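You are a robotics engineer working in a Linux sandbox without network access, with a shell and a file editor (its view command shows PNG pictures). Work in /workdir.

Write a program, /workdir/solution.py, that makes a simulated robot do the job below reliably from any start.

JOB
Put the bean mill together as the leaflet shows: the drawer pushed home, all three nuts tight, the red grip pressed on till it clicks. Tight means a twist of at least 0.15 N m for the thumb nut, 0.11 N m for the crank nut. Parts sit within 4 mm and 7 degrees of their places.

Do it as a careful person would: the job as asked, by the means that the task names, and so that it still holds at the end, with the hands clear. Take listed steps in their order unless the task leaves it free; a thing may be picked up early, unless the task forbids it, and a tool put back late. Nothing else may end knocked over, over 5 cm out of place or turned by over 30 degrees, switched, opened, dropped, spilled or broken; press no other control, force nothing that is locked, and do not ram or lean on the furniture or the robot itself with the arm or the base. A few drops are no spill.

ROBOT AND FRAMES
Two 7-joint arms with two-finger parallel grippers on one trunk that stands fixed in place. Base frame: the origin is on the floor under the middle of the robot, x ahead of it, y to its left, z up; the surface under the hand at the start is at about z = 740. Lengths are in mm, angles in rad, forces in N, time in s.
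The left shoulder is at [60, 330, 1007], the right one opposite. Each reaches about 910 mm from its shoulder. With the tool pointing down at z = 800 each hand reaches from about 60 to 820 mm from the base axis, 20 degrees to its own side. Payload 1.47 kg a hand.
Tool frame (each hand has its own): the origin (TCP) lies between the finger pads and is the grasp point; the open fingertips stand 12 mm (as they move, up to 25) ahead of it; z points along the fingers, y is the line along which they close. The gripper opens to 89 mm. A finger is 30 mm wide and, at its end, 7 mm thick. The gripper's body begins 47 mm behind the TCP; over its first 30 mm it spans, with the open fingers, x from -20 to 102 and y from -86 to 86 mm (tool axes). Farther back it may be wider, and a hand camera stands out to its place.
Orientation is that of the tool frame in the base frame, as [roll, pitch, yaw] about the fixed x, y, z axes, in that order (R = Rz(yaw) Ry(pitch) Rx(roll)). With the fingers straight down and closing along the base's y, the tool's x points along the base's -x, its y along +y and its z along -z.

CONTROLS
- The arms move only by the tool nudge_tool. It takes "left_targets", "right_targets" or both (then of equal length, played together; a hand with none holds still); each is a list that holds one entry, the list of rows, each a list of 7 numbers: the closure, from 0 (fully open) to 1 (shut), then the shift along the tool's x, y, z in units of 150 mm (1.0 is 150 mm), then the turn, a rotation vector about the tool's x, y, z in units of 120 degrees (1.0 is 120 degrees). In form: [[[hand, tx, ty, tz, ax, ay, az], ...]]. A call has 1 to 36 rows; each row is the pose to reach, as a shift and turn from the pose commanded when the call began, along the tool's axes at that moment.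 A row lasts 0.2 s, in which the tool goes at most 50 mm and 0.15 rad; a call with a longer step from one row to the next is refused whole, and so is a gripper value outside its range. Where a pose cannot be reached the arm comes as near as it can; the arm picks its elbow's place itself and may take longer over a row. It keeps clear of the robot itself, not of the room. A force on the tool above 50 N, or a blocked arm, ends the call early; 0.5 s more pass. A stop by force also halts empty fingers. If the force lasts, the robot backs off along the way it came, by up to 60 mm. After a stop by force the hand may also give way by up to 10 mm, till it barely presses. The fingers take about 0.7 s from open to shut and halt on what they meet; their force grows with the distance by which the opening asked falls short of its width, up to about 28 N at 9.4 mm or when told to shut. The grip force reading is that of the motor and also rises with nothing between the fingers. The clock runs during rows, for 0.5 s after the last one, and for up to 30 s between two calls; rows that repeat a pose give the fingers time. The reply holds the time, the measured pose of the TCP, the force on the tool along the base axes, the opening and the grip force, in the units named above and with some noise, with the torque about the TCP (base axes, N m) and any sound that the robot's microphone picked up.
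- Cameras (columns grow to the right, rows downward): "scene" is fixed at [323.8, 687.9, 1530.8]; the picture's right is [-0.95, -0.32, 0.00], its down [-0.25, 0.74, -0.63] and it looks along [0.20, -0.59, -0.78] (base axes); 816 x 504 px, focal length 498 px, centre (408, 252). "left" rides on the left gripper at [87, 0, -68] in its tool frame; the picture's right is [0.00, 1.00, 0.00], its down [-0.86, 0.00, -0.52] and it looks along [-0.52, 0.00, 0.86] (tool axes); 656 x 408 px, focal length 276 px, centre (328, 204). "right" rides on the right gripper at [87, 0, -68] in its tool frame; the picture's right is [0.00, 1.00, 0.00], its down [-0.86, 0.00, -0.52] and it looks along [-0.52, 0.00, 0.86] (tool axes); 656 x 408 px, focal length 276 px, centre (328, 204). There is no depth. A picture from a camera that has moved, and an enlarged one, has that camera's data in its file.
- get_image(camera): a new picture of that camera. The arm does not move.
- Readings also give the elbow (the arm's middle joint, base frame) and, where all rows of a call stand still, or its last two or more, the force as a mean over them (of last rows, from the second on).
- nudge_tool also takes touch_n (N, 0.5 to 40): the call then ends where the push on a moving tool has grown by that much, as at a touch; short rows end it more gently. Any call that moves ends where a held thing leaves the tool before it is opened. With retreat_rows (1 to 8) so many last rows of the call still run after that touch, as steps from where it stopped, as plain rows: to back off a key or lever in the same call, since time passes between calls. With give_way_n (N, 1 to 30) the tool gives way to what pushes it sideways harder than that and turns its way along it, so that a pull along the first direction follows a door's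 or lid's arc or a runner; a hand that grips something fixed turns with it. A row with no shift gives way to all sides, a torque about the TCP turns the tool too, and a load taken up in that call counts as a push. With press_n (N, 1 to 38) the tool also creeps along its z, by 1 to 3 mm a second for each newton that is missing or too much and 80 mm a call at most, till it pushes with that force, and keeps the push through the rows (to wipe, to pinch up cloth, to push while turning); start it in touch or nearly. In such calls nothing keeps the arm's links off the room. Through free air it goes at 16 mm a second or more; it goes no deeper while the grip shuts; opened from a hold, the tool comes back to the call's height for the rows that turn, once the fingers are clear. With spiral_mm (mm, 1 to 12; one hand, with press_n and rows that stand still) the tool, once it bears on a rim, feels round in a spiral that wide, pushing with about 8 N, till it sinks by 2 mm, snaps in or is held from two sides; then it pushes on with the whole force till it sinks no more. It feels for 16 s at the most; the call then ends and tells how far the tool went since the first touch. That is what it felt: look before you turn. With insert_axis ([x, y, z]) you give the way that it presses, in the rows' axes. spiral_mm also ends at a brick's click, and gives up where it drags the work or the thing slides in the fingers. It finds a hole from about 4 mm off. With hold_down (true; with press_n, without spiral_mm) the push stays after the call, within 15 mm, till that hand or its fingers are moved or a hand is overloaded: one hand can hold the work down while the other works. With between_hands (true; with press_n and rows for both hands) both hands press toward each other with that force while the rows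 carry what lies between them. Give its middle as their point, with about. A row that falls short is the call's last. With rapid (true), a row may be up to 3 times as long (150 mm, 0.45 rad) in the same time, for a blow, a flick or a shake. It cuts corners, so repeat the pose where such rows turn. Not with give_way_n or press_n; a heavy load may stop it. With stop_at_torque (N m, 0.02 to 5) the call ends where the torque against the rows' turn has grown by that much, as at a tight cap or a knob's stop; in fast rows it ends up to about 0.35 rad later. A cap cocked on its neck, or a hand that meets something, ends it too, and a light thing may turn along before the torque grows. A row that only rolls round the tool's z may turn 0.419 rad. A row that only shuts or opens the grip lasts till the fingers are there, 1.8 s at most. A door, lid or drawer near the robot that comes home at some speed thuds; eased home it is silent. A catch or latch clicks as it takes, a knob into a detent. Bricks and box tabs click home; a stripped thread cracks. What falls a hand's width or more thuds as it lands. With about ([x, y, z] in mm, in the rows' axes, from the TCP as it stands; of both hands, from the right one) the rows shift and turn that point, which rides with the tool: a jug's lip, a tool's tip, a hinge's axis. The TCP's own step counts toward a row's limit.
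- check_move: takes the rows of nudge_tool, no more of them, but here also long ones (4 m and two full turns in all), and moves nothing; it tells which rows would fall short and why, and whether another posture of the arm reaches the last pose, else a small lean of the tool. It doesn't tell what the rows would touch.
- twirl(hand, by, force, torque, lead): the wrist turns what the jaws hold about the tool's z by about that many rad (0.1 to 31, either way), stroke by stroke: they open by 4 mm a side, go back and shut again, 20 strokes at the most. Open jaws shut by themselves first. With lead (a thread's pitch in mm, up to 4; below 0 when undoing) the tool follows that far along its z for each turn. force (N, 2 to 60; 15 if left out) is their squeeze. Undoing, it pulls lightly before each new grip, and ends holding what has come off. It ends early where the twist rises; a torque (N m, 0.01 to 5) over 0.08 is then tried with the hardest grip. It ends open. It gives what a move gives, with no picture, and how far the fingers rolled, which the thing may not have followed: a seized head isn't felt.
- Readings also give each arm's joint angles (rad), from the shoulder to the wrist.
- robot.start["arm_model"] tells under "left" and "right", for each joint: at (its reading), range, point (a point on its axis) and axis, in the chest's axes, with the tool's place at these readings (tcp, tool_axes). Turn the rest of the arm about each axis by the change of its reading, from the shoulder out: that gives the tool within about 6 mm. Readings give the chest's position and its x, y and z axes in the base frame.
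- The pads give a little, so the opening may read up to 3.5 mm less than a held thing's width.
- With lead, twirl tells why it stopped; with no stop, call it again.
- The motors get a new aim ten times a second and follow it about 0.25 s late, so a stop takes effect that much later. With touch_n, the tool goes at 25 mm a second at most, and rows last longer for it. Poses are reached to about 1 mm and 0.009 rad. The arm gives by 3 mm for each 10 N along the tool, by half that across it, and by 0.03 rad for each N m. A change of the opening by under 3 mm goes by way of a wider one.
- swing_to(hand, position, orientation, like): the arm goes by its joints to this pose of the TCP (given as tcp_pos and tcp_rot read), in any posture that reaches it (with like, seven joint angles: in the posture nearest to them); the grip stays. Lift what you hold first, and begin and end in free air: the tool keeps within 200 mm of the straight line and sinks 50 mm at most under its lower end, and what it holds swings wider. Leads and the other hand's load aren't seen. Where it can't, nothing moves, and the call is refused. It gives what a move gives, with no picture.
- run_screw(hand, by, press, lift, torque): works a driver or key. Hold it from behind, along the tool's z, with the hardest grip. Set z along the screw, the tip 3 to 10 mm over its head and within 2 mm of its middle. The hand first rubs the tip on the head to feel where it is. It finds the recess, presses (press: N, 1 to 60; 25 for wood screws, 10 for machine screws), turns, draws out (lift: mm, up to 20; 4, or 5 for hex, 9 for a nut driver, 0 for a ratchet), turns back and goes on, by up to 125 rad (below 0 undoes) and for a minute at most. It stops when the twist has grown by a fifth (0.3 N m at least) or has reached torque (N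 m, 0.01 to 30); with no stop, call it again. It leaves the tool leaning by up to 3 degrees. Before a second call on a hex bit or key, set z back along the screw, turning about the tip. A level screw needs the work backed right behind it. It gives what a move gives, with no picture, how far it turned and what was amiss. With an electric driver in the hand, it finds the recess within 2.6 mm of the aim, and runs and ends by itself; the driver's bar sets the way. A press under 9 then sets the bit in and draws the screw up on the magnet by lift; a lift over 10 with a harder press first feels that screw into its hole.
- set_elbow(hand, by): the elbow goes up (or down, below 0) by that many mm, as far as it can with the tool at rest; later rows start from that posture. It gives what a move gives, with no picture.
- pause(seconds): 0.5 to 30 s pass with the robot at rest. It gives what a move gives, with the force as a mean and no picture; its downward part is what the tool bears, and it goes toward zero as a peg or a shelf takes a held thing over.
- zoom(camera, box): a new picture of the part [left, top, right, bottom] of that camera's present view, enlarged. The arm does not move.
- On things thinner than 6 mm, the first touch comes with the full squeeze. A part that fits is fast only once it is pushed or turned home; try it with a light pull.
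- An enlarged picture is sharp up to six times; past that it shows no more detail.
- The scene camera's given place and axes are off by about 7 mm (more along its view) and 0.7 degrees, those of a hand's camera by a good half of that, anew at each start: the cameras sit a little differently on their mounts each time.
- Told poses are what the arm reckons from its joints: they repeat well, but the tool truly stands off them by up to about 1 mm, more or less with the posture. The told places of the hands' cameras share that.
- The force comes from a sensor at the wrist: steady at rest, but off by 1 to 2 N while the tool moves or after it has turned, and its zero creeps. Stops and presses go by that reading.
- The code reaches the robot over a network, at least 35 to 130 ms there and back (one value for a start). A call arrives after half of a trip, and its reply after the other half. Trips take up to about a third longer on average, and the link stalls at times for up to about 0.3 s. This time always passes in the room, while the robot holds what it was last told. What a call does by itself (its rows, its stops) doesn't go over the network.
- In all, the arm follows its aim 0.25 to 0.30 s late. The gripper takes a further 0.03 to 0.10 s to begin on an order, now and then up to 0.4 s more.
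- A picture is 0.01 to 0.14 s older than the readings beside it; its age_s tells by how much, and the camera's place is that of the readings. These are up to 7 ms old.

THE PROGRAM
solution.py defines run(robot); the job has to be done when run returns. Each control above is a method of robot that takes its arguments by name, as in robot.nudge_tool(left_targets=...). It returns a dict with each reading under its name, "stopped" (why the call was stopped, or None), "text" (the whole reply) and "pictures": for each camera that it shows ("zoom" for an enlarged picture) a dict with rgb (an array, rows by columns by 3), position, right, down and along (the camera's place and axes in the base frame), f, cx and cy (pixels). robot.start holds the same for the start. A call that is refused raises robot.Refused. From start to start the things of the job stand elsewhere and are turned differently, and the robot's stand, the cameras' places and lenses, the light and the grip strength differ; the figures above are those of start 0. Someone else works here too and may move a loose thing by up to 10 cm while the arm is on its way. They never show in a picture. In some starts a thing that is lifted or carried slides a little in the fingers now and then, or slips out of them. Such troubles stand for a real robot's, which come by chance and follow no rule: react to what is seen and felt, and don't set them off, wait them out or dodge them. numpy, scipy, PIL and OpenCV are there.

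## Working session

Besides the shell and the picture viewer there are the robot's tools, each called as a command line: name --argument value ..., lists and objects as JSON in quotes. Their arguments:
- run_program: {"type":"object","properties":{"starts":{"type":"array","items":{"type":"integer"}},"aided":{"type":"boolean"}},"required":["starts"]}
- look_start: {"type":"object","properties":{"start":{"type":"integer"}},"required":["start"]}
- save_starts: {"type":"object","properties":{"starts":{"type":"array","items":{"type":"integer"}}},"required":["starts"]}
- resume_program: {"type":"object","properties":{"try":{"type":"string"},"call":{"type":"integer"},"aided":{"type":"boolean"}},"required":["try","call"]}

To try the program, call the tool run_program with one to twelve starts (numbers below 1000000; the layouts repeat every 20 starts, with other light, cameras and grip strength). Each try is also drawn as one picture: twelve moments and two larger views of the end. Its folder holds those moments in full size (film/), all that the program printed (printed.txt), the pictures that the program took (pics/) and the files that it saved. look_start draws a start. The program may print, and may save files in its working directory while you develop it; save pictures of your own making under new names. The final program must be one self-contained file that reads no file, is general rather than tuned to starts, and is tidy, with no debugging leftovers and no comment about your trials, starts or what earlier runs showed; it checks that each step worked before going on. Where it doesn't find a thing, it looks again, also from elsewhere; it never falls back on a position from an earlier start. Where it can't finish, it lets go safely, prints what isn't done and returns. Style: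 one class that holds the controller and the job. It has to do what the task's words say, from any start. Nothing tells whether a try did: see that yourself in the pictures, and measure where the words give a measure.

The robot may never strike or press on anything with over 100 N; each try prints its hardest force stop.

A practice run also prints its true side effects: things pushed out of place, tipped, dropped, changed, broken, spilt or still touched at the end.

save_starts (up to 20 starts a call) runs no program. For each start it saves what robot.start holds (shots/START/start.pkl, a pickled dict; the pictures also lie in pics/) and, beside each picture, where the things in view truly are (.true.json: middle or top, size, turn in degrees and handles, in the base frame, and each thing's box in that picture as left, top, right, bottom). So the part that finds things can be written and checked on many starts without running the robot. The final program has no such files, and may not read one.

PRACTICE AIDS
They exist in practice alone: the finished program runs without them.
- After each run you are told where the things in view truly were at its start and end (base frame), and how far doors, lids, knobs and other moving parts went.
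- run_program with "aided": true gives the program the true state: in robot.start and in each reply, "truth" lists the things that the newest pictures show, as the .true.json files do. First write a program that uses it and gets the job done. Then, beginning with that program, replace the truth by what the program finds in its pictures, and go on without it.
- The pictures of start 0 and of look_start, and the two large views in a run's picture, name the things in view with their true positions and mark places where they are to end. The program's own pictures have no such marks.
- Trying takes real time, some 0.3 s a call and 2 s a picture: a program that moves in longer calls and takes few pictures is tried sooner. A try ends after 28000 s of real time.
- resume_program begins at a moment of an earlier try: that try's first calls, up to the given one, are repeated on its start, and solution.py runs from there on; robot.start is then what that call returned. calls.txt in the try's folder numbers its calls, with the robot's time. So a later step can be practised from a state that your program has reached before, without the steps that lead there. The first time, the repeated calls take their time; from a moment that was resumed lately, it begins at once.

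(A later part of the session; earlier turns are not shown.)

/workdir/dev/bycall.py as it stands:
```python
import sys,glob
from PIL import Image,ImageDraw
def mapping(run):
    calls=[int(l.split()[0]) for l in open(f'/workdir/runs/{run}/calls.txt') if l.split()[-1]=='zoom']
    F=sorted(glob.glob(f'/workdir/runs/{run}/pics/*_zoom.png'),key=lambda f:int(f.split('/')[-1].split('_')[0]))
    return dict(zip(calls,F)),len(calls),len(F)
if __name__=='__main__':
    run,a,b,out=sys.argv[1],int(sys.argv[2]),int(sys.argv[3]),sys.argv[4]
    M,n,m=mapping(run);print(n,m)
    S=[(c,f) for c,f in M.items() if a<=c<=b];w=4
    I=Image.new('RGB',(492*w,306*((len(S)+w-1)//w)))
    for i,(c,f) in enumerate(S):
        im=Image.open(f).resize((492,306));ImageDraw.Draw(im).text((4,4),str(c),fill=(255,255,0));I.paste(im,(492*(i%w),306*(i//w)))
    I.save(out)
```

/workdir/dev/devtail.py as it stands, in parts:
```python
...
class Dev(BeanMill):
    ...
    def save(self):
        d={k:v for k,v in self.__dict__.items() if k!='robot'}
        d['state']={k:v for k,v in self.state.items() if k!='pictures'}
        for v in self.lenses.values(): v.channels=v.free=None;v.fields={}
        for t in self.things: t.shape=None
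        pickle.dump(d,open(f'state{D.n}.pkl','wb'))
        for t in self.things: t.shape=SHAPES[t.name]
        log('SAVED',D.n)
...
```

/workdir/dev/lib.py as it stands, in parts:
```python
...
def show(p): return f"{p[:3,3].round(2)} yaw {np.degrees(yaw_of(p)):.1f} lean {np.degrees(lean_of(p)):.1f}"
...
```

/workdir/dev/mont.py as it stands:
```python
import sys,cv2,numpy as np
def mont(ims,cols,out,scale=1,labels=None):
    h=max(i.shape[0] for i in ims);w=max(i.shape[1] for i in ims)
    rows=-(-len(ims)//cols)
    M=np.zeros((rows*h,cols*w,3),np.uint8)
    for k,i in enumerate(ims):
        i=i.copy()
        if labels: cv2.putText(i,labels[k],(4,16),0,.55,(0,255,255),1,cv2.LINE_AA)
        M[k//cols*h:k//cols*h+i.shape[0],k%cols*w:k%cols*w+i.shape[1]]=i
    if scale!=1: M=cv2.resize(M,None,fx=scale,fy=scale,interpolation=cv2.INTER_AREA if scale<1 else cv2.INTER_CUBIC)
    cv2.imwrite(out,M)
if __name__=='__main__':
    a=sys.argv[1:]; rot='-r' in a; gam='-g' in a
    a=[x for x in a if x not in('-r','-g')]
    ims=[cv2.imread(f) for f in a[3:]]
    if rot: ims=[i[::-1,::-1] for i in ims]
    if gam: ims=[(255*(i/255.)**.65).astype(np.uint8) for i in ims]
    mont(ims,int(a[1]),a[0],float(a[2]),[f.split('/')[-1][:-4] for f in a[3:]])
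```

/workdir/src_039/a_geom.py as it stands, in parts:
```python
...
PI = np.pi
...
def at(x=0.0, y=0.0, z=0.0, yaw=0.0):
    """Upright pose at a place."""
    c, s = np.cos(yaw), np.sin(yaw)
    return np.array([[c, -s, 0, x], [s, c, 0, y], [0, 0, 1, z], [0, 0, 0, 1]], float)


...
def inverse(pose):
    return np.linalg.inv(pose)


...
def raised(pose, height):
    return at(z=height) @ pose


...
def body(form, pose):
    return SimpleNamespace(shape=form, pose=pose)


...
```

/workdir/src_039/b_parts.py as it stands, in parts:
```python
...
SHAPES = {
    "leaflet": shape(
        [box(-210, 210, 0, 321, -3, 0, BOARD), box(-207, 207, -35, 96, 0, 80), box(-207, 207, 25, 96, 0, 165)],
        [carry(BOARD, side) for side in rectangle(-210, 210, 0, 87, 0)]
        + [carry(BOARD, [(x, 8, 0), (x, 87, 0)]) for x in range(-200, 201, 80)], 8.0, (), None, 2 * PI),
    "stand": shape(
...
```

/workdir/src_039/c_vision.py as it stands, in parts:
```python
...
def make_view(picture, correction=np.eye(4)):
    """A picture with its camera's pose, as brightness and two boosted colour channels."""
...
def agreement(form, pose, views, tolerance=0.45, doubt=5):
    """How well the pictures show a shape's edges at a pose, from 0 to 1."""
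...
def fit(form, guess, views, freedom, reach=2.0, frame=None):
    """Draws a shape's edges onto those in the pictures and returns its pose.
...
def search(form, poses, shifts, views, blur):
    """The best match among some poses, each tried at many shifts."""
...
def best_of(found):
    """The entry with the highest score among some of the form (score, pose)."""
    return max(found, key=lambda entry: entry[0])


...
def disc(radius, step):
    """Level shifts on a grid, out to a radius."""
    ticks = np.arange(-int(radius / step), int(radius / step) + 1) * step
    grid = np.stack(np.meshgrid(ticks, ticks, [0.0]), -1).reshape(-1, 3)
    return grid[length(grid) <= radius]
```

View /tmp/ends.png

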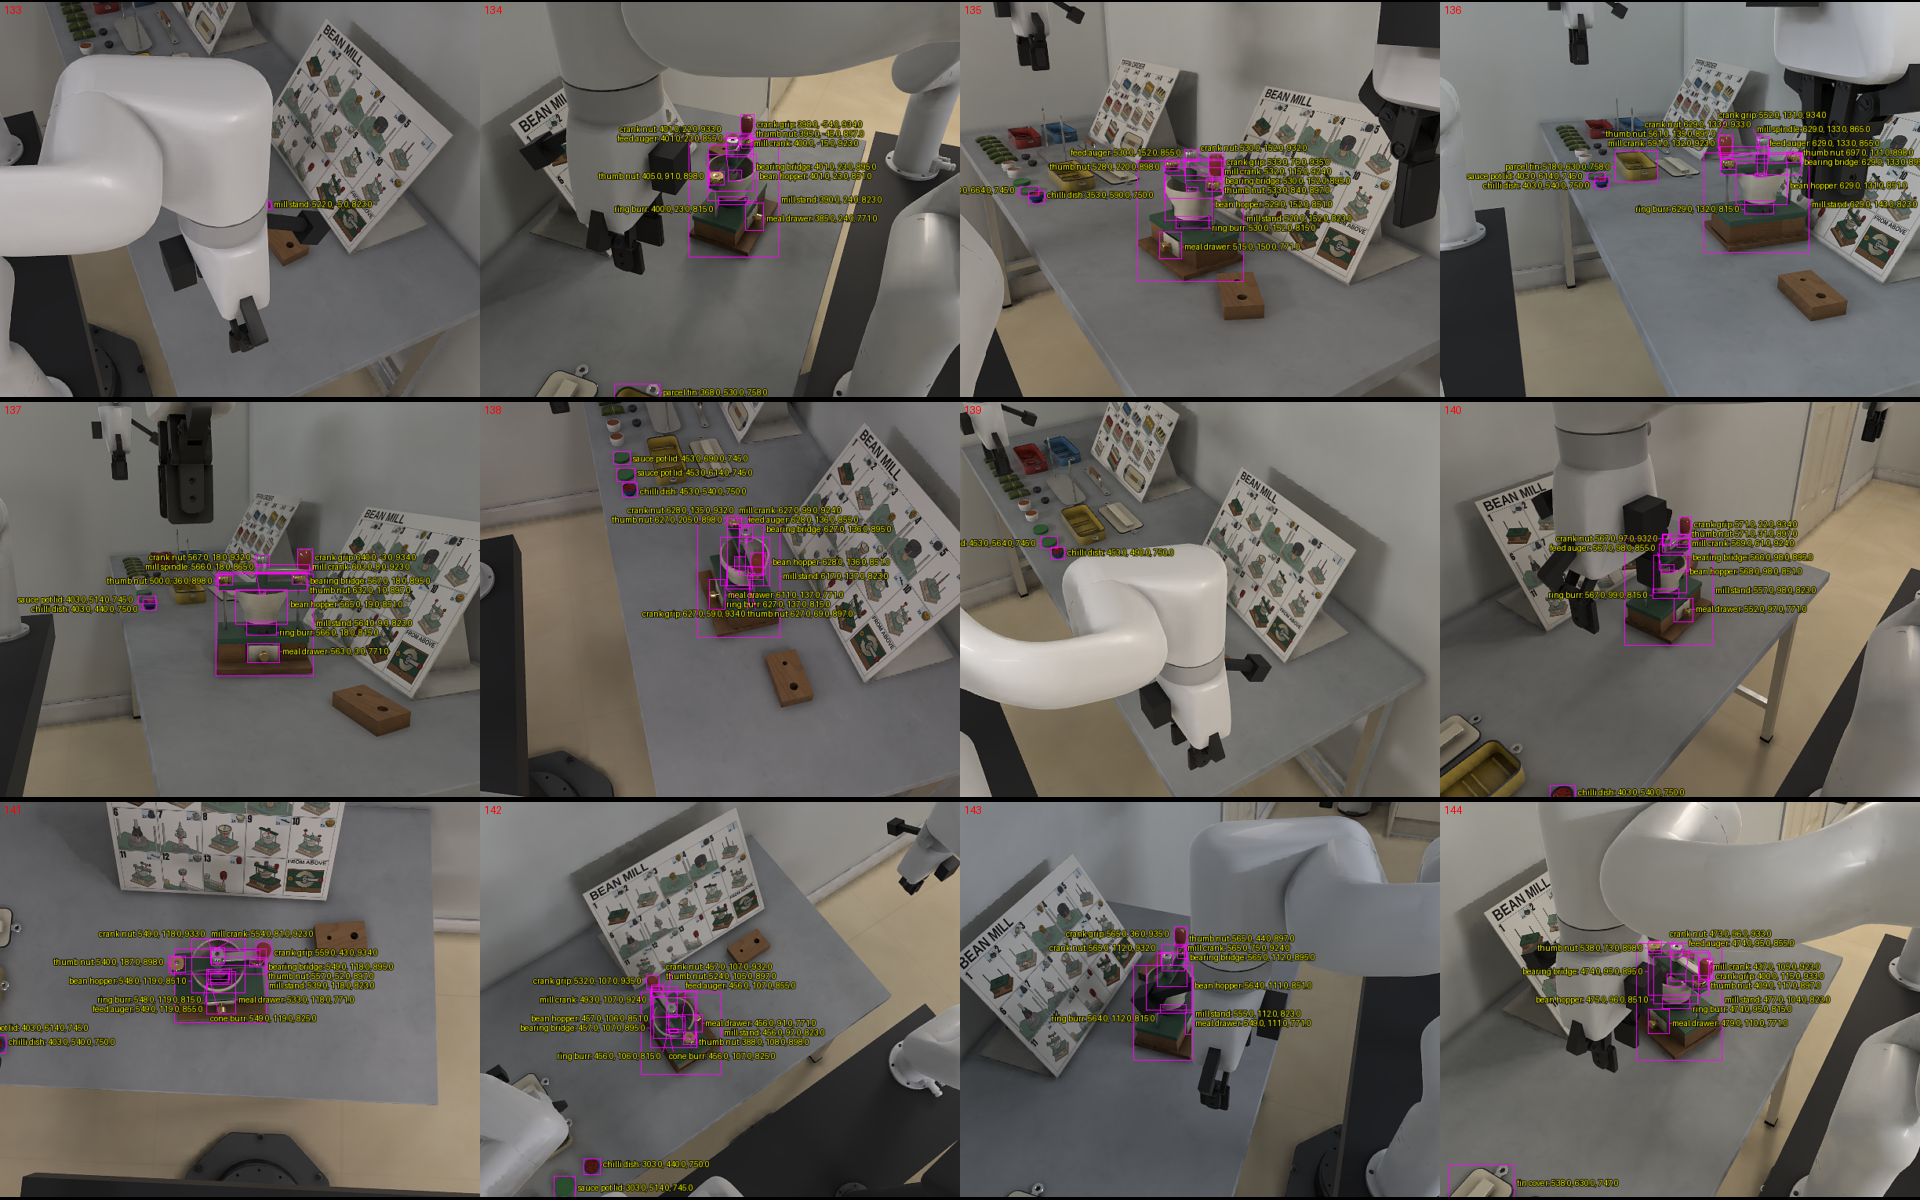

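run_program --starts '[145,146,147,148,149,150,151,152,153,154]'

```text
start 145: the program ran to its end; ended at 1350 s after 420 calls; force stops 0; side effects: none; picture: runs/040_start145/film.png
truly, at the start (base frame, mm): mill stand middle [494.0, -56.0, 823.0], turned -92.0 degrees; meal drawer middle [377.0, 201.0, 756.0], turned 102.0 degrees; bearing bush middle [630.0, 76.0, 750.0], turned 166.0 degrees; mill spindle middle [633.0, -206.0, 817.0], turned -93.0 degrees; cone burr middle [356.0, 86.0, 754.0], turned 22.0 degrees; ring burr middle [564.0, 93.0, 753.0], turned -161.0 degrees; feed auger middle [357.0, -60.0, 756.0], turned 56.0 degrees; bean hopper middle [600.0, 248.0, 769.0], turned -51.0 degrees; bearing bridge middle [376.0, -185.0, 755.0], turned -97.0 degrees; mill crank middle [513.0, -311.0, 752.0], turned -145.0 degrees; thumb nut middle [398.0, -390.0, 747.0], turned -65.0 degrees; thumb nut middle [510.0, -230.0, 747.0], turned -125.0 degrees; crank nut middle [495.0, -177.0, 748.0], turned -89.0 degrees; crank grip middle [467.0, -383.0, 757.0], turned 174.0 degrees; mill leaflet middle [777.0, -50.0, 873.0], turned -90.0 degrees; spindle block middle [632.0, -230.0, 752.0], turned -93.0 degrees
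truly, at the end (base frame, mm): mill stand middle [494.0, -56.0, 823.0], turned -92.0 degrees; meal drawer middle [489.0, -55.0, 771.0], turned -92.0 degrees; bearing bush middle [504.0, -55.0, 800.0], turned 153.0 degrees; mill spindle middle [505.0, -56.0, 865.0], turned -2.0 degrees; cone burr middle [505.0, -56.0, 825.0], turned 92.0 degrees; ring burr middle [504.0, -56.0, 815.0], turned 88.0 degrees; feed auger middle [505.0, -56.0, 855.0], turned -178.0 degrees; bean hopper middle [505.0, -55.0, 851.0], turned -73.0 degrees; bearing bridge middle [505.0, -56.0, 895.0], turned -92.0 degrees; mill crank middle [504.0, -94.0, 923.0], turned -92.0 degrees; thumb nut middle [501.0, -124.0, 897.0], turned 149.0 degrees; crank nut middle [505.0, -57.0, 933.0], turned 138.0 degrees; crank grip middle [502.0, -133.0, 934.0], turned -173.0 degrees; parcel tin middle [468.0, 480.0, 758.0], turned -91.0 degrees; tin cover middle [588.0, 480.0, 747.0], turned -88.0 degrees
The bean mill is assembled.

start 146: the program ran to its end; ended at 1448 s after 467 calls; force stops 0; side effects: none; picture: runs/040_start146/film.png
truly, at the start (base frame, mm): mill stand middle [594.0, 72.0, 823.0], turned 95.0 degrees; meal drawer middle [495.0, 387.0, 756.0], turned -73.0 degrees; bearing bush middle [485.0, 33.0, 750.0], turned -110.0 degrees; mill spindle middle [624.0, -98.0, 817.0], turned -82.0 degrees; cone burr middle [481.0, 194.0, 754.0], turned -21.0 degrees; ring burr middle [468.0, 102.0, 753.0], turned 97.0 degrees; feed auger middle [394.0, 41.0, 756.0], turned -175.0 degrees; bean hopper middle [760.0, 316.0, 769.0], turned 137.0 degrees; bearing bridge middle [413.0, -89.0, 755.0], turned 81.0 degrees; mill crank middle [421.0, -241.0,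 752.0], turned -147.0 degrees; thumb nut middle [567.0, -311.0, 747.0], turned 174.0 degrees; thumb nut middle [403.0, -340.0, 747.0], turned -153.0 degrees; crank nut middle [477.0, -110.0, 748.0], turned -60.0 degrees; crank grip middle [508.0, -292.0, 757.0], turned -153.0 degrees; spindle block middle [627.0, -121.0, 752.0], turned -82.0 degrees; chilli dish middle [403.0, 490.0, 750.0], turned 90.0 degrees
truly, at the end (base frame, mm): mill stand middle [570.0, 76.0, 823.0], turned 96.0 degrees; meal drawer middle [575.0, 75.0, 771.0], turned 96.0 degrees; bearing bush middle [559.0, 74.0, 800.0], turned -159.0 degrees; mill spindle middle [559.0, 75.0, 865.0], turned 97.0 degrees; cone burr middle [559.0, 74.0, 825.0], turned -170.0 degrees; ring burr middle [560.0, 75.0, 815.0], turned 95.0 degrees; feed auger middle [559.0, 75.0, 855.0], turned 10.0 degrees; bean hopper middle [560.0, 76.0, 851.0], turned -124.0 degrees; bearing bridge middle [560.0, 75.0, 895.0], turned 95.0 degrees; mill crank middle [555.0, 112.0, 923.0], turned 97.0 degrees; thumb nut middle [567.0, 7.0, 898.0], turned -101.0 degrees; thumb nut middle [553.0, 142.0, 897.0], turned -118.0 degrees; crank nut middle [559.0, 76.0, 933.0], turned 154.0 degrees; crank grip middle [550.0, 151.0, 934.0], turned -132.0 degrees; chilli dish middle [403.0, 490.0, 750.0], turned 90.0 degrees; sauce pot lid middle [403.0, 564.0, 745.0], turned 90.0 degrees
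The bean mill is assembled.

start 147: the program ran to its end; ended at 2695 s after 1009 calls; force stops 0; side effects: mill nut1 on the floor; picture: runs/040_start147/film.png
truly, at the start (base frame, mm): mill stand middle [403.0, 50.0, 823.0], turned -90.0 degrees; meal drawer middle [261.0, 315.0, 756.0], turned 57.0 degrees; bearing bush middle [509.0, 147.0, 750.0], turned 140.0 degrees; mill spindle middle [464.0, -127.0, 817.0], turned -70.0 degrees; cone burr middle [345.0, 212.0, 754.0], turned 58.0 degrees; ring burr middle [380.0, 334.0, 753.0], turned -135.0 degrees; feed auger middle [281.0, 171.0, 756.0], turned -79.0 degrees; bean hopper middle [496.0, 236.0, 769.0], turned -105.0 degrees; bearing bridge middle [252.0, 16.0, 755.0], turned -39.0 degrees; mill crank middle [316.0, -246.0, 752.0], turned 61.0 degrees; thumb nut middle [527.0, 18.0, 747.0], turned 168.0 degrees; thumb nut middle [432.0, -313.0, 747.0], turned -178.0 degrees; crank nut middle [300.0, -138.0, 748.0], turned -73.0 degrees; crank grip middle [250.0, -202.0, 757.0], turned -71.0 degrees; spindle block middle [473.0, -149.0, 752.0], turned -70.0 degrees; mill leaflet middle [668.0, 31.0, 873.0], turned -90.0 degrees
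truly, at the end (base frame, mm): mill stand middle [404.0, 50.0, 823.0], turned -90.0 degrees; meal drawer middle [398.0, 50.0, 771.0], turned -90.0 degrees; bearing bush middle [414.0, 50.0, 802.0], turned -152.0 degrees; mill spindle middle [426.0, 50.0, 865.0], turned 11.0 degrees; cone burr middle [418.0, 50.0, 826.0], turned 11.0 degrees; ring burr middle [413.0, 50.0, 815.0], turned 91.0 degrees; feed auger middle [424.0, 50.0, 856.0], turned -79.0 degrees; bean hopper middle [412.0, 50.0, 851.0], turned -108.0 degrees; bearing bridge middle [413.0, 50.0, 895.0], turned -90.0 degrees; mill crank middle [316.0, -246.0, 752.0], turned 61.0 degrees; thumb nut middle [414.0, 118.0, 903.0], turned 164.0 degrees; thumb nut middle [-656.0, -235.0, 7.0], turned 175.0 degrees; crank nut middle [300.0, -138.0, 748.0], turned -73.0 degrees; crank grip middle [250.0, -202.0, 757.0], turned -71.0 degrees; chilli dish middle [253.0, 490.0, 750.0], turned 90.0 degrees; parcel tin middle [368.0, 580.0, 758.0], turned -91.0 degrees
Trouble: the bridge sits too high.
Trouble: the bridge does not go down to its place.
Trouble: the bridge slipped out of the fingers.
Trouble: the thumb nut slipped out of the fingers.
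Trouble: the thumb nut slipped out of the fingers.
Trouble: no thumb nut is to be found.
Trouble: no thumb nut is to be found.
Trouble: no thumb nut is to be found.
Trouble: no thumb nut is to be found.
Trouble: no thumb nut is to be found.
Not done: put on the second thumb nut; run the first thumb nut down; tighten the second thumb nut; tighten the first thumb nut; put on the crank; put on the crank nut; tighten the crank nut; press on the grip

start 148: the program ran to its end; ended at 1490 s after 487 calls; force stops 0; side effects: none; picture: runs/040_start148/film.png
truly, at the start (base frame, mm): mill stand middle [413.0, 16.0, 823.0], turned 81.0 degrees; meal drawer middle [368.0, 166.0, 756.0], turned 99.0 degrees; bearing bush middle [285.0, -15.0, 750.0], turned -152.0 degrees; mill spindle middle [557.0, -74.0, 817.0], turned -97.0 degrees; cone burr middle [413.0, 304.0, 754.0], turned -146.0 degrees; ring burr middle [485.0, 331.0, 753.0], turned -6.0 degrees; feed auger middle [496.0, 226.0, 756.0], turned 39.0 degrees; bean hopper middle [598.0, 345.0, 769.0], turned 107.0 degrees; bearing bridge middle [355.0, -173.0, 755.0], turned 173.0 degrees; mill crank middle [697.0, -216.0, 752.0], turned -26.0 degrees; thumb nut middle [431.0, -262.0, 747.0], turned -125.0 degrees; thumb nut middle [333.0, -322.0, 747.0], turned -85.0 degrees; crank nut middle [281.0, -97.0, 748.0], turned -123.0 degrees; crank grip middle [554.0, 17.0, 757.0], turned -77.0 degrees; mill leaflet middle [727.0, 50.0, 873.0], turned -90.0 degrees; spindle block middle [554.0, -97.0, 752.0], turned -97.0 degrees
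truly, at the end (base frame, mm): mill stand middle [410.0, 15.0, 823.0], turned 80.0 degrees; meal drawer middle [415.0, 14.0, 771.0], turned 80.0 degrees; mill spindle middle [399.0, 18.0, 865.0], turned -7.0 degrees; cone burr middle [399.0, 17.0, 825.0], turned -94.0 degrees; ring burr middle [400.0, 17.0, 815.0], turned -99.0 degrees; feed auger middle [399.0, 18.0, 855.0], turned 86.0 degrees; bean hopper middle [400.0, 18.0, 851.0], turned 80.0 degrees; bearing bridge middle [400.0, 18.0, 895.0], turned -100.0 degrees; mill crank middle [404.0, 55.0, 923.0], turned 82.0 degrees; thumb nut middle [411.0, 84.0, 897.0], turned -162.0 degrees; thumb nut middle [389.0, -50.0, 897.0], turned -28.0 degrees; crank nut middle [399.0, 19.0, 933.0], turned 108.0 degrees; crank grip middle [409.0, 94.0, 933.0], turned -55.0 degrees; chilli dish middle [303.0, 490.0, 750.0], turned 90.0 degrees; sauce pot lid middle [303.0, 564.0, 745.0], turned 90.0 degrees; parcel tin middle [418.0, 580.0, 758.0], turned -91.0 degrees
Trouble: the drawer is not where it was.
The bean mill is assembled.

start 149: the program ran to its end; ended at 1435 s after 446 calls; force stops 0; side effects: none; picture: runs/040_start149/film.png
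truly, at the start (base frame, mm): mill stand middle [424.0, 91.0, 823.0], turned 87.0 degrees; meal drawer middle [284.0, -79.0, 756.0], turned 72.0 degrees; bearing bush middle [355.0, -236.0, 750.0], turned 17.0 degrees; mill spindle middle [433.0, -58.0, 817.0], turned -89.0 degrees; cone burr middle [243.0, 300.0, 754.0], turned -170.0 degrees; ring burr middle [436.0, 270.0, 753.0], turned 85.0 degrees; feed auger middle [560.0, 375.0, 756.0], turned 67.0 degrees; bean hopper middle [257.0, 401.0, 769.0], turned -93.0 degrees; bearing bridge middle [307.0, 114.0, 755.0], turned -105.0 degrees; mill crank middle [463.0, -220.0, 752.0], turned 135.0 degrees; thumb nut middle [382.0, -183.0, 747.0], turned -8.0 degrees; thumb nut middle [225.0, 31.0, 747.0], turned -174.0 degrees; crank nut middle [274.0, -275.0, 748.0], turned 23.0 degrees; crank grip middle [304.0, -186.0, 757.0], turned 0.0 degrees; spindle block middle [433.0, -82.0, 752.0], turned -89.0 degrees; mill leaflet middle [678.0, 84.0, 873.0], turned -89.0 degrees
truly, at the end (base frame, mm): mill stand middle [424.0, 91.0, 823.0], turned 87.0 degrees; meal drawer middle [429.0, 91.0, 771.0], turned 87.0 degrees; bearing bush middle [414.0, 91.0, 800.0], turned 68.0 degrees; mill spindle middle [413.0, 92.0, 865.0], turned 89.0 degrees; ring burr middle [414.0, 92.0, 815.0], turned 87.0 degrees; feed auger middle [413.0, 92.0, 855.0], turned -177.0 degrees; bean hopper middle [413.0, 93.0, 851.0], turned 34.0 degrees; bearing bridge middle [413.0, 92.0, 895.0], turned 87.0 degrees; mill crank middle [413.0, 129.0, 923.0], turned 89.0 degrees; thumb nut middle [417.0, 159.0, 897.0], turned -63.0 degrees; thumb nut middle [410.0, 24.0, 898.0], turned -108.0 degrees; crank nut middle [413.0, 92.0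, 933.0], turned 61.0 degrees; crank grip middle [414.0, 168.0, 934.0], turned 75.0 degrees; parcel tin middle [368.0, 630.0, 758.0], turned -91.0 degrees; tin cover middle [488.0, 630.0, 747.0], turned -88.0 degrees
The bean mill is assembled.

start 150: the program ran to its end; ended at 1296 s after 407 calls; force stops 0; side effects: none; picture: runs/040_start150/film.png
truly, at the start (base frame, mm): mill stand middle [505.0, 105.0, 823.0], turned -90.0 degrees; meal drawer middle [372.0, 259.0, 756.0], turned -27.0 degrees; bearing bush middle [437.0, -14.0, 750.0], turned 118.0 degrees; mill spindle middle [500.0, -106.0, 817.0], turned -99.0 degrees; cone burr middle [639.0, 186.0, 754.0], turned 178.0 degrees; ring burr middle [392.0, 432.0, 753.0], turned -12.0 degrees; feed auger middle [505.0, 299.0, 756.0], turned -123.0 degrees; bean hopper middle [567.0, 432.0, 769.0], turned -75.0 degrees; bearing bridge middle [352.0, -73.0, 755.0], turned -95.0 degrees; mill crank middle [357.0, 57.0, 752.0], turned 180.0 degrees; thumb nut middle [599.0, -29.0, 747.0], turned -49.0 degrees; thumb nut middle [598.0, -224.0, 747.0], turned -159.0 degrees; crank nut middle [401.0, -113.0, 748.0], turned 30.0 degrees; crank grip middle [607.0, 33.0, 757.0], turned 142.0 degrees; spindle block middle [496.0, -130.0, 752.0], turned -99.0 degrees
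truly, at the end (base frame, mm): mill stand middle [505.0, 105.0, 823.0], turned -90.0 degrees; meal drawer middle [500.0, 105.0, 771.0], turned -90.0 degrees; bearing bush middle [515.0, 105.0, 800.0], turned 165.0 degrees; mill spindle middle [515.0, 105.0, 865.0], turned -179.0 degrees; cone burr middle [515.0, 105.0, 825.0], turned 95.0 degrees; ring burr middle [516.0, 104.0, 815.0], turned -90.0 degrees; feed auger middle [515.0, 105.0, 855.0], turned 95.0 degrees; bean hopper middle [516.0, 105.0, 851.0], turned -93.0 degrees; bearing bridge middle [515.0, 105.0, 895.0], turned -90.0 degrees; mill crank middle [517.0, 67.0, 924.0], turned -89.0 degrees; thumb nut middle [515.0, 172.0, 898.0], turned 44.0 degrees; thumb nut middle [515.0, 36.0, 897.0], turned 135.0 degrees; crank nut middle [515.0, 104.0, 932.0], turned -25.0 degrees; crank grip middle [518.0, 28.0, 935.0], turned 128.0 degrees; chilli dish middle [353.0, 540.0, 750.0], turned 90.0 degrees; sauce pot lid middle [353.0, 614.0, 745.0], turned 90.0 degrees
The bean mill is assembled.

start 151: the program ran to its end; ended at 1345 s after 431 calls; force stops 0; side effects: none; picture: runs/040_start151/film.png
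truly, at the start (base frame, mm): mill stand middle [567.0, 46.0, 823.0], turned -89.0 degrees; meal drawer middle [419.0, 354.0, 756.0], turned -55.0 degrees; bearing bush middle [556.0, -85.0, 750.0], turned -47.0 degrees; mill spindle middle [651.0, -151.0, 817.0], turned -101.0 degrees; cone burr middle [535.0, 379.0, 754.0], turned 66.0 degrees; ring burr middle [514.0, 238.0, 753.0], turned 41.0 degrees; feed auger middle [676.0, 170.0, 756.0], turned 124.0 degrees; bean hopper middle [702.0, 370.0, 769.0], turned 89.0 degrees; bearing bridge middle [427.0, 94.0, 755.0], turned -101.0 degrees; mill crank middle [541.0, -277.0, 752.0], turned -74.0 degrees; thumb nut middle [446.0, -293.0, 747.0], turned 49.0 degrees; thumb nut middle [375.0, -48.0, 747.0], turned 86.0 degrees; crank nut middle [436.0, -69.0, 748.0], turned -75.0 degrees; crank grip middle [469.0, -145.0, 757.0], turned 89.0 degrees; spindle block middle [646.0, -175.0, 752.0], turned -101.0 degrees; mill leaflet middle [827.0, 50.0, 873.0], turned -90.0 degrees
truly, at the end (base frame, mm): mill stand middle [567.0, 46.0, 823.0], turned -89.0 degrees; meal drawer middle [561.0, 47.0, 771.0], turned -89.0 degrees; bearing bush middle [576.0, 46.0, 800.0], turned -118.0 degrees; mill spindle middle [576.0, 46.0, 865.0], turned -88.0 degrees; cone burr middle [577.0, 46.0, 825.0], turned 5.0 degrees; ring burr middle [577.0, 46.0, 815.0], turned 91.0 degrees; feed auger middle [577.0, 46.0, 855.0], turned 5.0 degrees; bean hopper middle [577.0, 46.0, 851.0], turned 174.0 degrees; bearing bridge middle [576.0, 46.0, 895.0], turned -89.0 degrees; mill crank middle [578.0, 9.0, 924.0], turned -88.0 degrees; thumb nut middle [575.0, 114.0, 898.0], turned 163.0 degrees; crank nut middle [577.0, 45.0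, 932.0], turned -84.0 degrees; crank grip middle [579.0, -30.0, 935.0], turned 105.0 degrees; chilli dish middle [403.0, 490.0, 750.0], turned 90.0 degrees; sauce pot lid middle [403.0, 564.0, 745.0], turned 90.0 degrees; parcel tin middle [518.0, 580.0, 758.0], turned -91.0 degrees
The bean mill is assembled.

start 152: the program ran to its end; ended at 1618 s after 513 calls; force stops 0; side effects: none; picture: runs/040_start152/film.png
truly, at the start (base frame, mm): mill stand middle [449.0, 53.0, 823.0], turned -83.0 degrees; meal drawer middle [392.0, 282.0, 756.0], turned -167.0 degrees; bearing bush middle [313.0, -30.0, 750.0], turned 151.0 degrees; mill spindle middle [536.0, -122.0, 817.0], turned -86.0 degrees; cone burr middle [537.0, 291.0, 754.0], turned 146.0 degrees; ring burr middle [582.0, 59.0, 753.0], turned -89.0 degrees; feed auger middle [370.0, 382.0, 756.0], turned -46.0 degrees; bean hopper middle [637.0, 389.0, 769.0], turned 103.0 degrees; bearing bridge middle [350.0, -265.0, 755.0], turned -59.0 degrees; mill crank middle [391.0, -116.0, 752.0], turned 6.0 degrees; thumb nut middle [543.0, -256.0, 747.0], turned 10.0 degrees; thumb nut middle [462.0, -261.0, 747.0], turned -62.0 degrees; crank nut middle [637.0, -214.0, 748.0], turned 46.0 degrees; crank grip middle [261.0, -77.0, 757.0], turned 96.0 degrees; spindle block middle [537.0, -146.0, 752.0], turned -86.0 degrees; mill leaflet middle [727.0, 50.0, 873.0], turned -90.0 degrees
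truly, at the end (base frame, mm): mill stand middle [449.0, 53.0, 823.0], turned -83.0 degrees; meal drawer middle [443.0, 52.0, 771.0], turned -83.0 degrees; bearing bush middle [459.0, 55.0, 800.0], turned 134.0 degrees; mill spindle middle [459.0, 54.0, 865.0], turned -171.0 degrees; cone burr middle [459.0, 55.0, 825.0], turned 12.0 degrees; ring burr middle [458.0, 55.0, 815.0], turned -83.0 degrees; feed auger middle [459.0, 55.0, 855.0], turned -168.0 degrees; bean hopper middle [459.0, 56.0, 851.0], turned 99.0 degrees; bearing bridge middle [458.0, 55.0, 895.0], turned 97.0 degrees; mill crank middle [465.0, 18.0, 924.0], turned -81.0 degrees; thumb nut middle [450.0, 122.0, 898.0], turned 125.0 degrees; thumb nut middle [467.0, -13.0, 897.0], turned -122.0 degrees; crank nut middle [459.0, 54.0, 933.0], turned -75.0 degrees; crank grip middle [470.0, -21.0, 934.0], turned 89.0 degrees; chilli dish middle [303.0, 490.0, 750.0], turned 90.0 degrees; sauce pot lid middle [303.0, 564.0, 745.0], turned 90.0 degrees
Trouble: the drawer does not go into its slot.
Trouble: the hopper slipped out of the fingers.
The bean mill is assembled.

start 153: the program ran to its end; ended at 1426 s after 447 calls; force stops 0; side effects: none; picture: runs/040_start153/film.png
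truly, at the start (base frame, mm): mill stand middle [523.0, -5.0, 823.0], turned -88.0 degrees; meal drawer middle [366.0, 70.0, 756.0], turned 132.0 degrees; bearing bush middle [644.0, -124.0, 750.0], turned 34.0 degrees; mill spindle middle [569.0, -155.0, 817.0], turned -84.0 degrees; cone burr middle [345.0, -226.0, 754.0], turned -139.0 degrees; ring burr middle [496.0, 202.0, 753.0], turned -133.0 degrees; feed auger middle [408.0, 215.0, 756.0], turned -168.0 degrees; bean hopper middle [639.0, 248.0, 769.0], turned -73.0 degrees; bearing bridge middle [475.0, -373.0, 755.0], turned 22.0 degrees; mill crank middle [324.0, -75.0, 752.0], turned 101.0 degrees; thumb nut middle [451.0, -191.0, 747.0], turned -2.0 degrees; thumb nut middle [705.0, -303.0, 747.0], turned 57.0 degrees; crank nut middle [417.0, -47.0, 748.0], turned -63.0 degrees; crank grip middle [632.0, -50.0, 757.0], turned -123.0 degrees; spindle block middle [572.0, -179.0, 752.0], turned -84.0 degrees; chilli dish middle [353.0, 390.0, 750.0], turned 90.0 degrees
truly, at the end (base frame, mm): mill stand middle [523.0, -5.0, 823.0], turned -88.0 degrees; meal drawer middle [517.0, -5.0, 771.0], turned -88.0 degrees; bearing bush middle [533.0, -4.0, 800.0], turned 97.0 degrees; mill spindle middle [533.0, -5.0, 865.0], turned -84.0 degrees; cone burr middle [533.0, -4.0, 825.0], turned -170.0 degrees; ring burr middle [533.0, -4.0, 815.0], turned 92.0 degrees; feed auger middle [533.0, -5.0, 855.0], turned 100.0 degrees; bean hopper middle [533.0, -5.0, 851.0], turned 7.0 degrees; bearing bridge middle [533.0, -4.0, 895.0], turned 92.0 degrees; mill crank middle [538.0, -42.0, 923.0], turned -84.0 degrees; thumb nut middle [531.0, 64.0, 898.0], turned 83.0 degrees; thumb nut middle [535.0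, -72.0, 897.0], turned 114.0 degrees; crank nut middle [533.0, -5.0, 933.0], turned -55.0 degrees; crank grip middle [542.0, -81.0, 934.0], turned -57.0 degrees; chilli dish middle [353.0, 390.0, 750.0], turned 90.0 degrees; sauce pot lid middle [353.0, 464.0, 745.0], turned 90.0 degrees
The bean mill is assembled.

start 154: the program ran to its end; ended at 1645 s after 496 calls; force stops 0; side effects: none; picture: runs/040_start154/film.png
truly, at the start (base frame, mm): mill stand middle [391.0, 23.0, 823.0], turned -94.0 degrees; meal drawer middle [268.0, 214.0, 756.0], turned 140.0 degrees; bearing bush middle [494.0, -97.0, 750.0], turned -173.0 degrees; mill spindle middle [503.0, -198.0, 817.0], turned -107.0 degrees; cone burr middle [355.0, 353.0, 754.0], turned -93.0 degrees; ring burr middle [452.0, 246.0, 753.0], turned -88.0 degrees; feed auger middle [524.0, 43.0, 756.0], turned 124.0 degrees; bean hopper middle [634.0, 330.0, 769.0], turned 146.0 degrees; bearing bridge middle [263.0, 18.0, 755.0], turned -97.0 degrees; mill crank middle [379.0, -170.0, 752.0], turned 92.0 degrees; thumb nut middle [395.0, -272.0, 747.0], turned 16.0 degrees; crank nut middle [213.0, -169.0, 748.0], turned -36.0 degrees; crank grip middle [237.0, -108.0, 757.0], turned 78.0 degrees; spindle block middle [496.0, -221.0, 752.0], turned -107.0 degrees; mill leaflet middle [677.0, 0.0, 873.0], turned -90.0 degrees
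truly, at the end (base frame, mm): mill stand middle [390.0, 24.0, 823.0], turned -94.0 degrees; meal drawer middle [385.0, 24.0, 771.0], turned -94.0 degrees; bearing bush middle [401.0, 23.0, 800.0], turned -137.0 degrees; mill spindle middle [401.0, 23.0, 865.0], turned -93.0 degrees; cone burr middle [401.0, 23.0, 825.0], turned 180.0 degrees; ring burr middle [401.0, 23.0, 815.0], turned -94.0 degrees; feed auger middle [401.0, 23.0, 855.0], turned 89.0 degrees; bean hopper middle [401.0, 22.0, 851.0], turned -142.0 degrees; bearing bridge middle [401.0, 23.0, 895.0], turned -94.0 degrees; mill crank middle [400.0, -15.0, 923.0], turned -93.0 degrees; thumb nut middle [405.0, 91.0, 898.0], turned 113.0 degrees; thumb nut middle [396.0, -45.0, 897.0], turned 12.0 degrees; crank nut middle [401.0, 22.0, 933.0], turned 95.0 degrees; crank grip middle [398.0, -54.0, 934.0], turned 107.0 degrees; parcel tin middle [368.0, 530.0, 758.0], turned -91.0 degrees; tin cover middle [488.0, 530.0, 747.0], turned -88.0 degrees
Trouble: the drawer does not go into its slot.
The bean mill is assembled.
```

```bash
cd /workdir; cat runs/040_start147/printed.txt | head -3; awk '$4=="zoom"{printf "%s@%d ",$1,$2}' runs/040_start147/calls.txt | cut -c400-1500; python3 dev/bycall.py 040_start147 215 290 /tmp/a.png
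```

```text
Trouble: the bridge sits too high.
Trouble: the bridge does not go down to its place.
Trouble: the bridge slipped out of the fingers.
@371 170@374 179@394 182@406 188@417 189@417 191@420 192@423 198@446 200@451 206@461 207@462 209@464 210@467 218@507 223@542 231@579 237@614 245@651 250@680 260@709 263@715 265@717 267@720 269@727 275@739 284@762 286@764 288@766 290@780 292@782 294@785 296@820 302@831 303@831 305@834 306@837 314@873 321@910 327@943 336@980 342@1014 350@1051 358@1086 364@1119 370@1154 379@1192 384@1226 391@1261 397@1296 405@1334 408@1350 409@1350 411@1353 412@1356 420@1393 428@1431 436@1468 445@1495 454@1530 465@1568 467@1570 469@1573 471@1584 473@1587 475@1589 477@1623 485@1635 487@1638 489@1640 491@1646 493@1649 495@1651 497@1675 503@1685 504@1686 506@1688 507@1688 514@1698 517@1707 526@1721 528@1723 530@1726 533@1739 534@1739 536@1741 537@1741 539@1744 540@1744 542@1748 543@1748 545@1750 546@1751 548@1753 549@1753 552@1761 553@1761 555@1764 556@1764 558@1767 559@1767 562@1789 564@1791 566@1793 568@1810 570@1812 572@1814 574@1826 576@1829 578@1831 580@1843 581@1843 583@1846 584@1846 586@1848 587@1849 589@1852 590@1852 592@1855 593@1855 595@1857 596@1858 599@1866 600@1866 602@1868 603@1868 605@1871 60
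413 413
```

View /tmp/a.png

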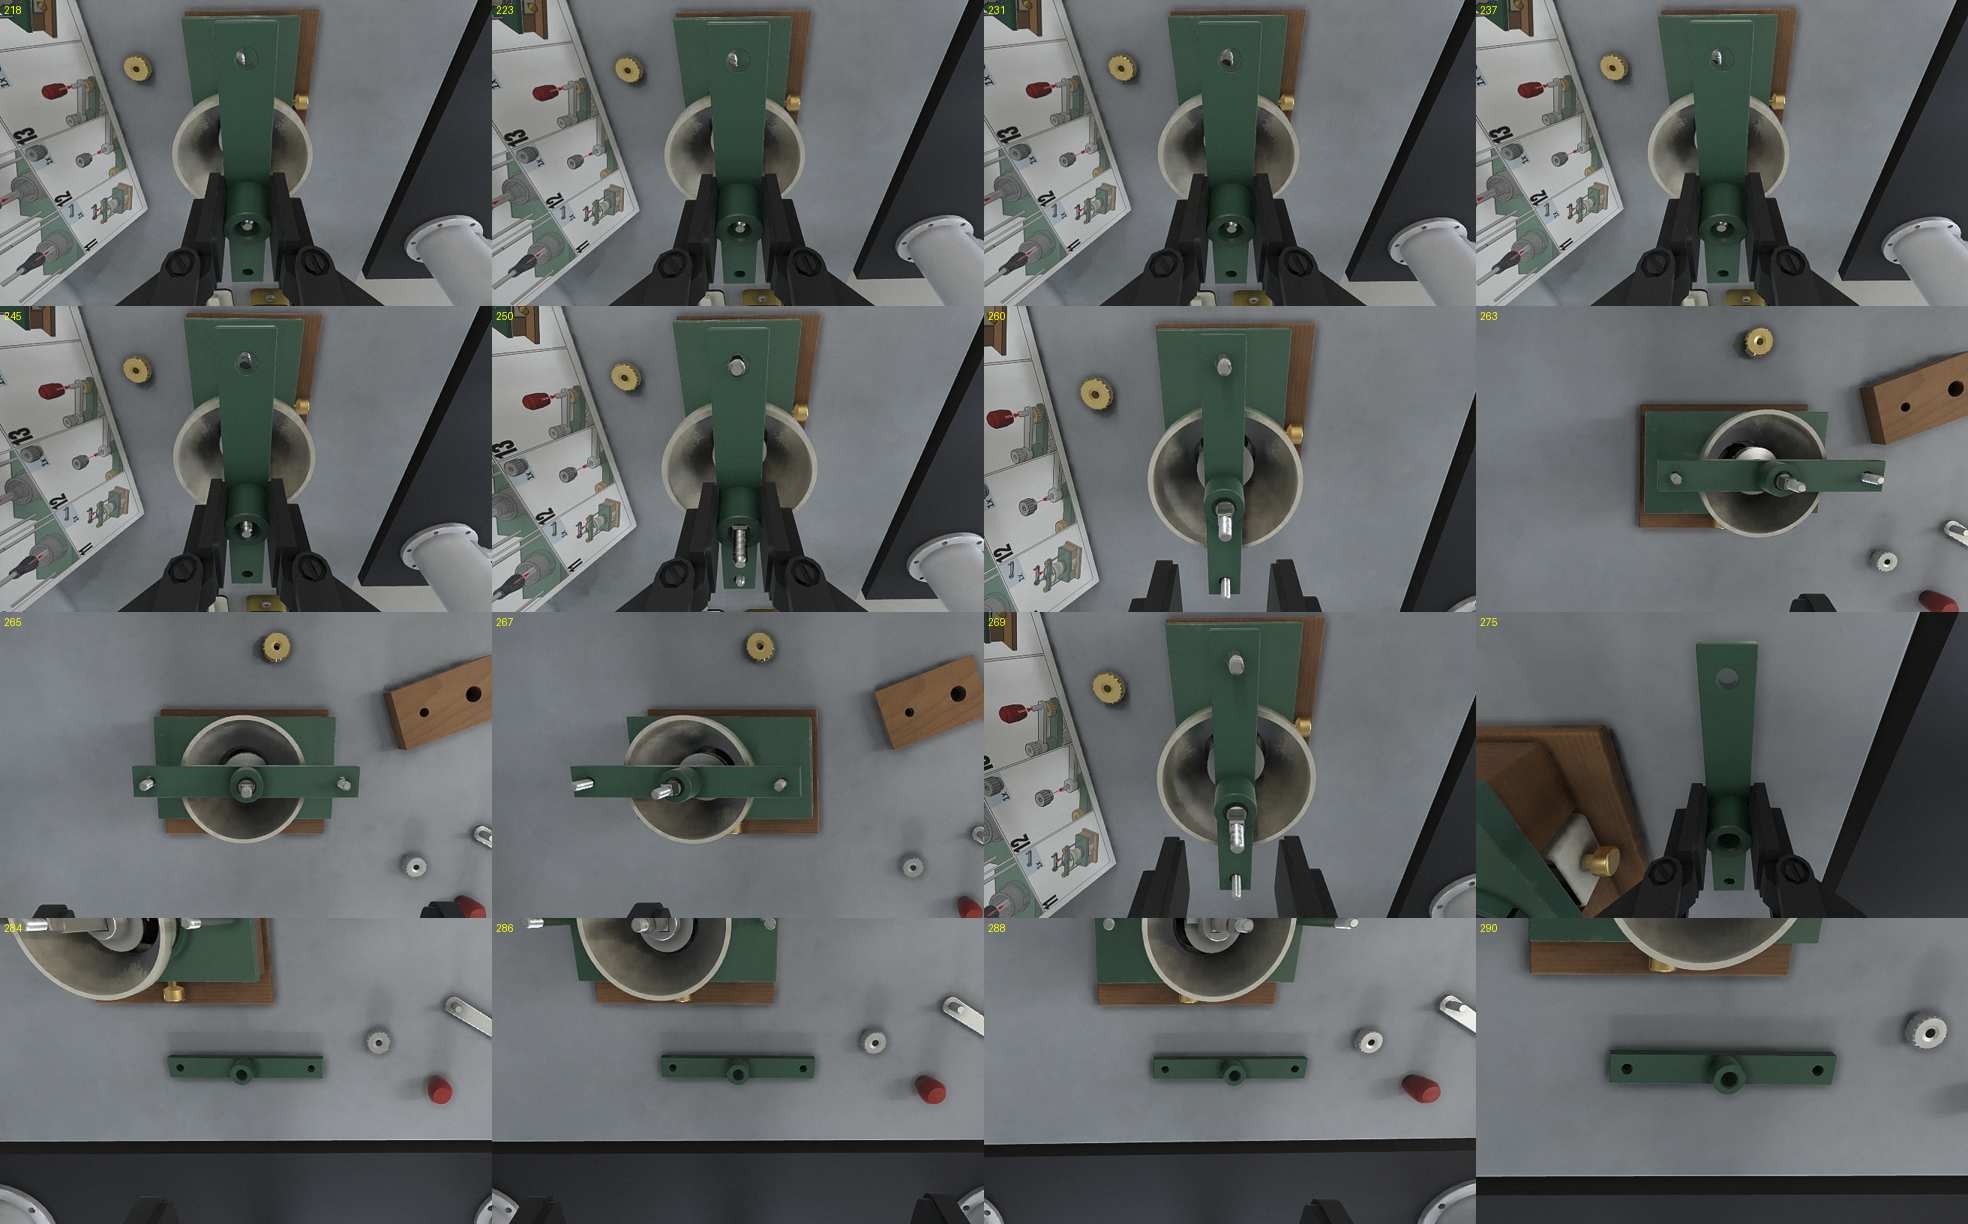

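```bash
cd /workdir/dev; cat > x53.py <<'E'
exec(open('lib.py').read())
from bycall import mapping
run='040_start147';M,_,_=mapping(run)
def pic(c):
    f=M[c];p=json.load(open(f[:-4]+'.json'));p['rgb']=cv2.imread(f)[...,::-1];v=make_view(p);v.hand='left';return v
S=at(413.6,50,740,-PI/2);ims=[]
for c in (260,263,267,269):
    v=pic(c);st=SHAPES['stand'];v.covers=[body(SHAPES['hopper'],S@at(z=82)),body(SHAPES['bridge'],S@at(z=140))]
    s=search(st,[raised(S,z)@at(yaw=a) for z in(-3,0,3) for a in(-.02,0,.02)],disc(10,.7),[v],.6);s=fit(st,s,[v],(3,3,3,.01,.01,.02),1.5)
    B=SHAPES['bridge'];out=[]
    for z in range(-2,16,2):
        b=fit(B,search(B,[s@at(z=140+z)],disc(3,.5),[v],.5),[v],(1,1,.5,0,.02,.02),1);out.append((agreement(B,b,[v]),b))
    sc,b=best_of(out);print(c,show(s),f'{agreement(st,s,[v]):.2f}','bridge',show(inverse(s)@b),np.array([o[0] for o in out]))
from PIL import Image,ImageDraw
C=[206,207,209,210,302,305,306,314,405,411,454,465,467,497,507,517,526,530,533,534]
C=[207,209,210,306,314,397,412,454,467,473,477,497]
I=Image.new('RGB',(4*492,3*306))
for i,c in enumerate(C):
    im=Image.open(M[c]).resize((492,306));ImageDraw.Draw(im).text((4,4),str(c),fill=(255,255,0));I.paste(im,(492*(i%4),306*(i//4)))
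I.save('/tmp/a.png')
for c in (210,218,223,231,237,245,250,306,314,321,327,336,342,350,358,364,370,379,384,391,397,412,420,428,436,445,454): print(c,pic(c).camera[:3,3].round(1),end='; ')
E
OMP_NUM_THREADS=1 python3 x53.py
```

```text
260 [415.7  47.5 742.3] yaw -90.2 lean 0.5 0.67 bridge [  0.6   0.5 140.1] yaw -0.1 lean 0.2 [0.41 0.44 0.44 0.41 0.39 0.35 0.26 0.24 0.22]
263 [415.   53.2 742.3] yaw -90.0 lean 0.4 0.65 bridge [  2.8   0.4 140. ] yaw 0.2 lean 0.2 [0.43 0.43 0.42 0.42 0.41 0.39 0.38 0.38 0.36]
267 [413.7  53.4 743.9] yaw -90.1 lean 1.4 0.63 bridge [ -0.9   0.2 139.9] yaw -0.0 lean 0.5 [0.42 0.42 0.4  0.39 0.36 0.34 0.33 0.29 0.28]
269 [415.3  47.6 742.6] yaw -90.2 lean 0.5 0.67 bridge [  0.2   0.6 140. ] yaw -0.1 lean 0.1 [0.39 0.42 0.42 0.39 0.37 0.28 0.21 0.2  0.2 ]
210 [ 409.1  -42.3 1056.2]; 218 [ 408.2  -42.3 1009.5]; 223 [ 409.3  -41.8 1009. ]; 231 [ 410.2  -39.9 1009. ]; 237 [ 408.   -40.8 1008.6]; 245 [ 412.2  -39.  1009. ]; 250 [411.4 -35.8 998. ]; 306 [ 415.2  -31.3 1056.3]; 314 [ 408.6  -36.7 1034.8]; 321 [ 407.7  -39.4 1035. ]; 327 [ 402.6  -33.8 1034.8]; 336 [ 400.6  -33.5 1034.8]; 342 [ 400.   -31.2 1034.5]; 350 [ 401.5  -34.7 1034.5]; 358 [ 402.3  -27.3 1040.4]; 364 [ 397.9  -27.6 1041.3]; 370 [ 398.5  -34.3 1037.9]; 379 [ 398.8  -33.  1038. ]; 384 [ 402.7  -31.6 1037.7]; 391 [ 401.1  -34.7 1037.9]; 397 [ 401.9  -29.7 1038. ]; 412 [ 400.2  -33.3 1056.1]; 420 [ 404.   -32.7 1037.2]; 428 [ 403.7  -30.3 1037.5]; 436 [ 402.4  -34.9 1028.3]; 445 [ 402.9  -34.7 1029.6]; 454 [ 401.7  -34.5 1027.9]; 
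```

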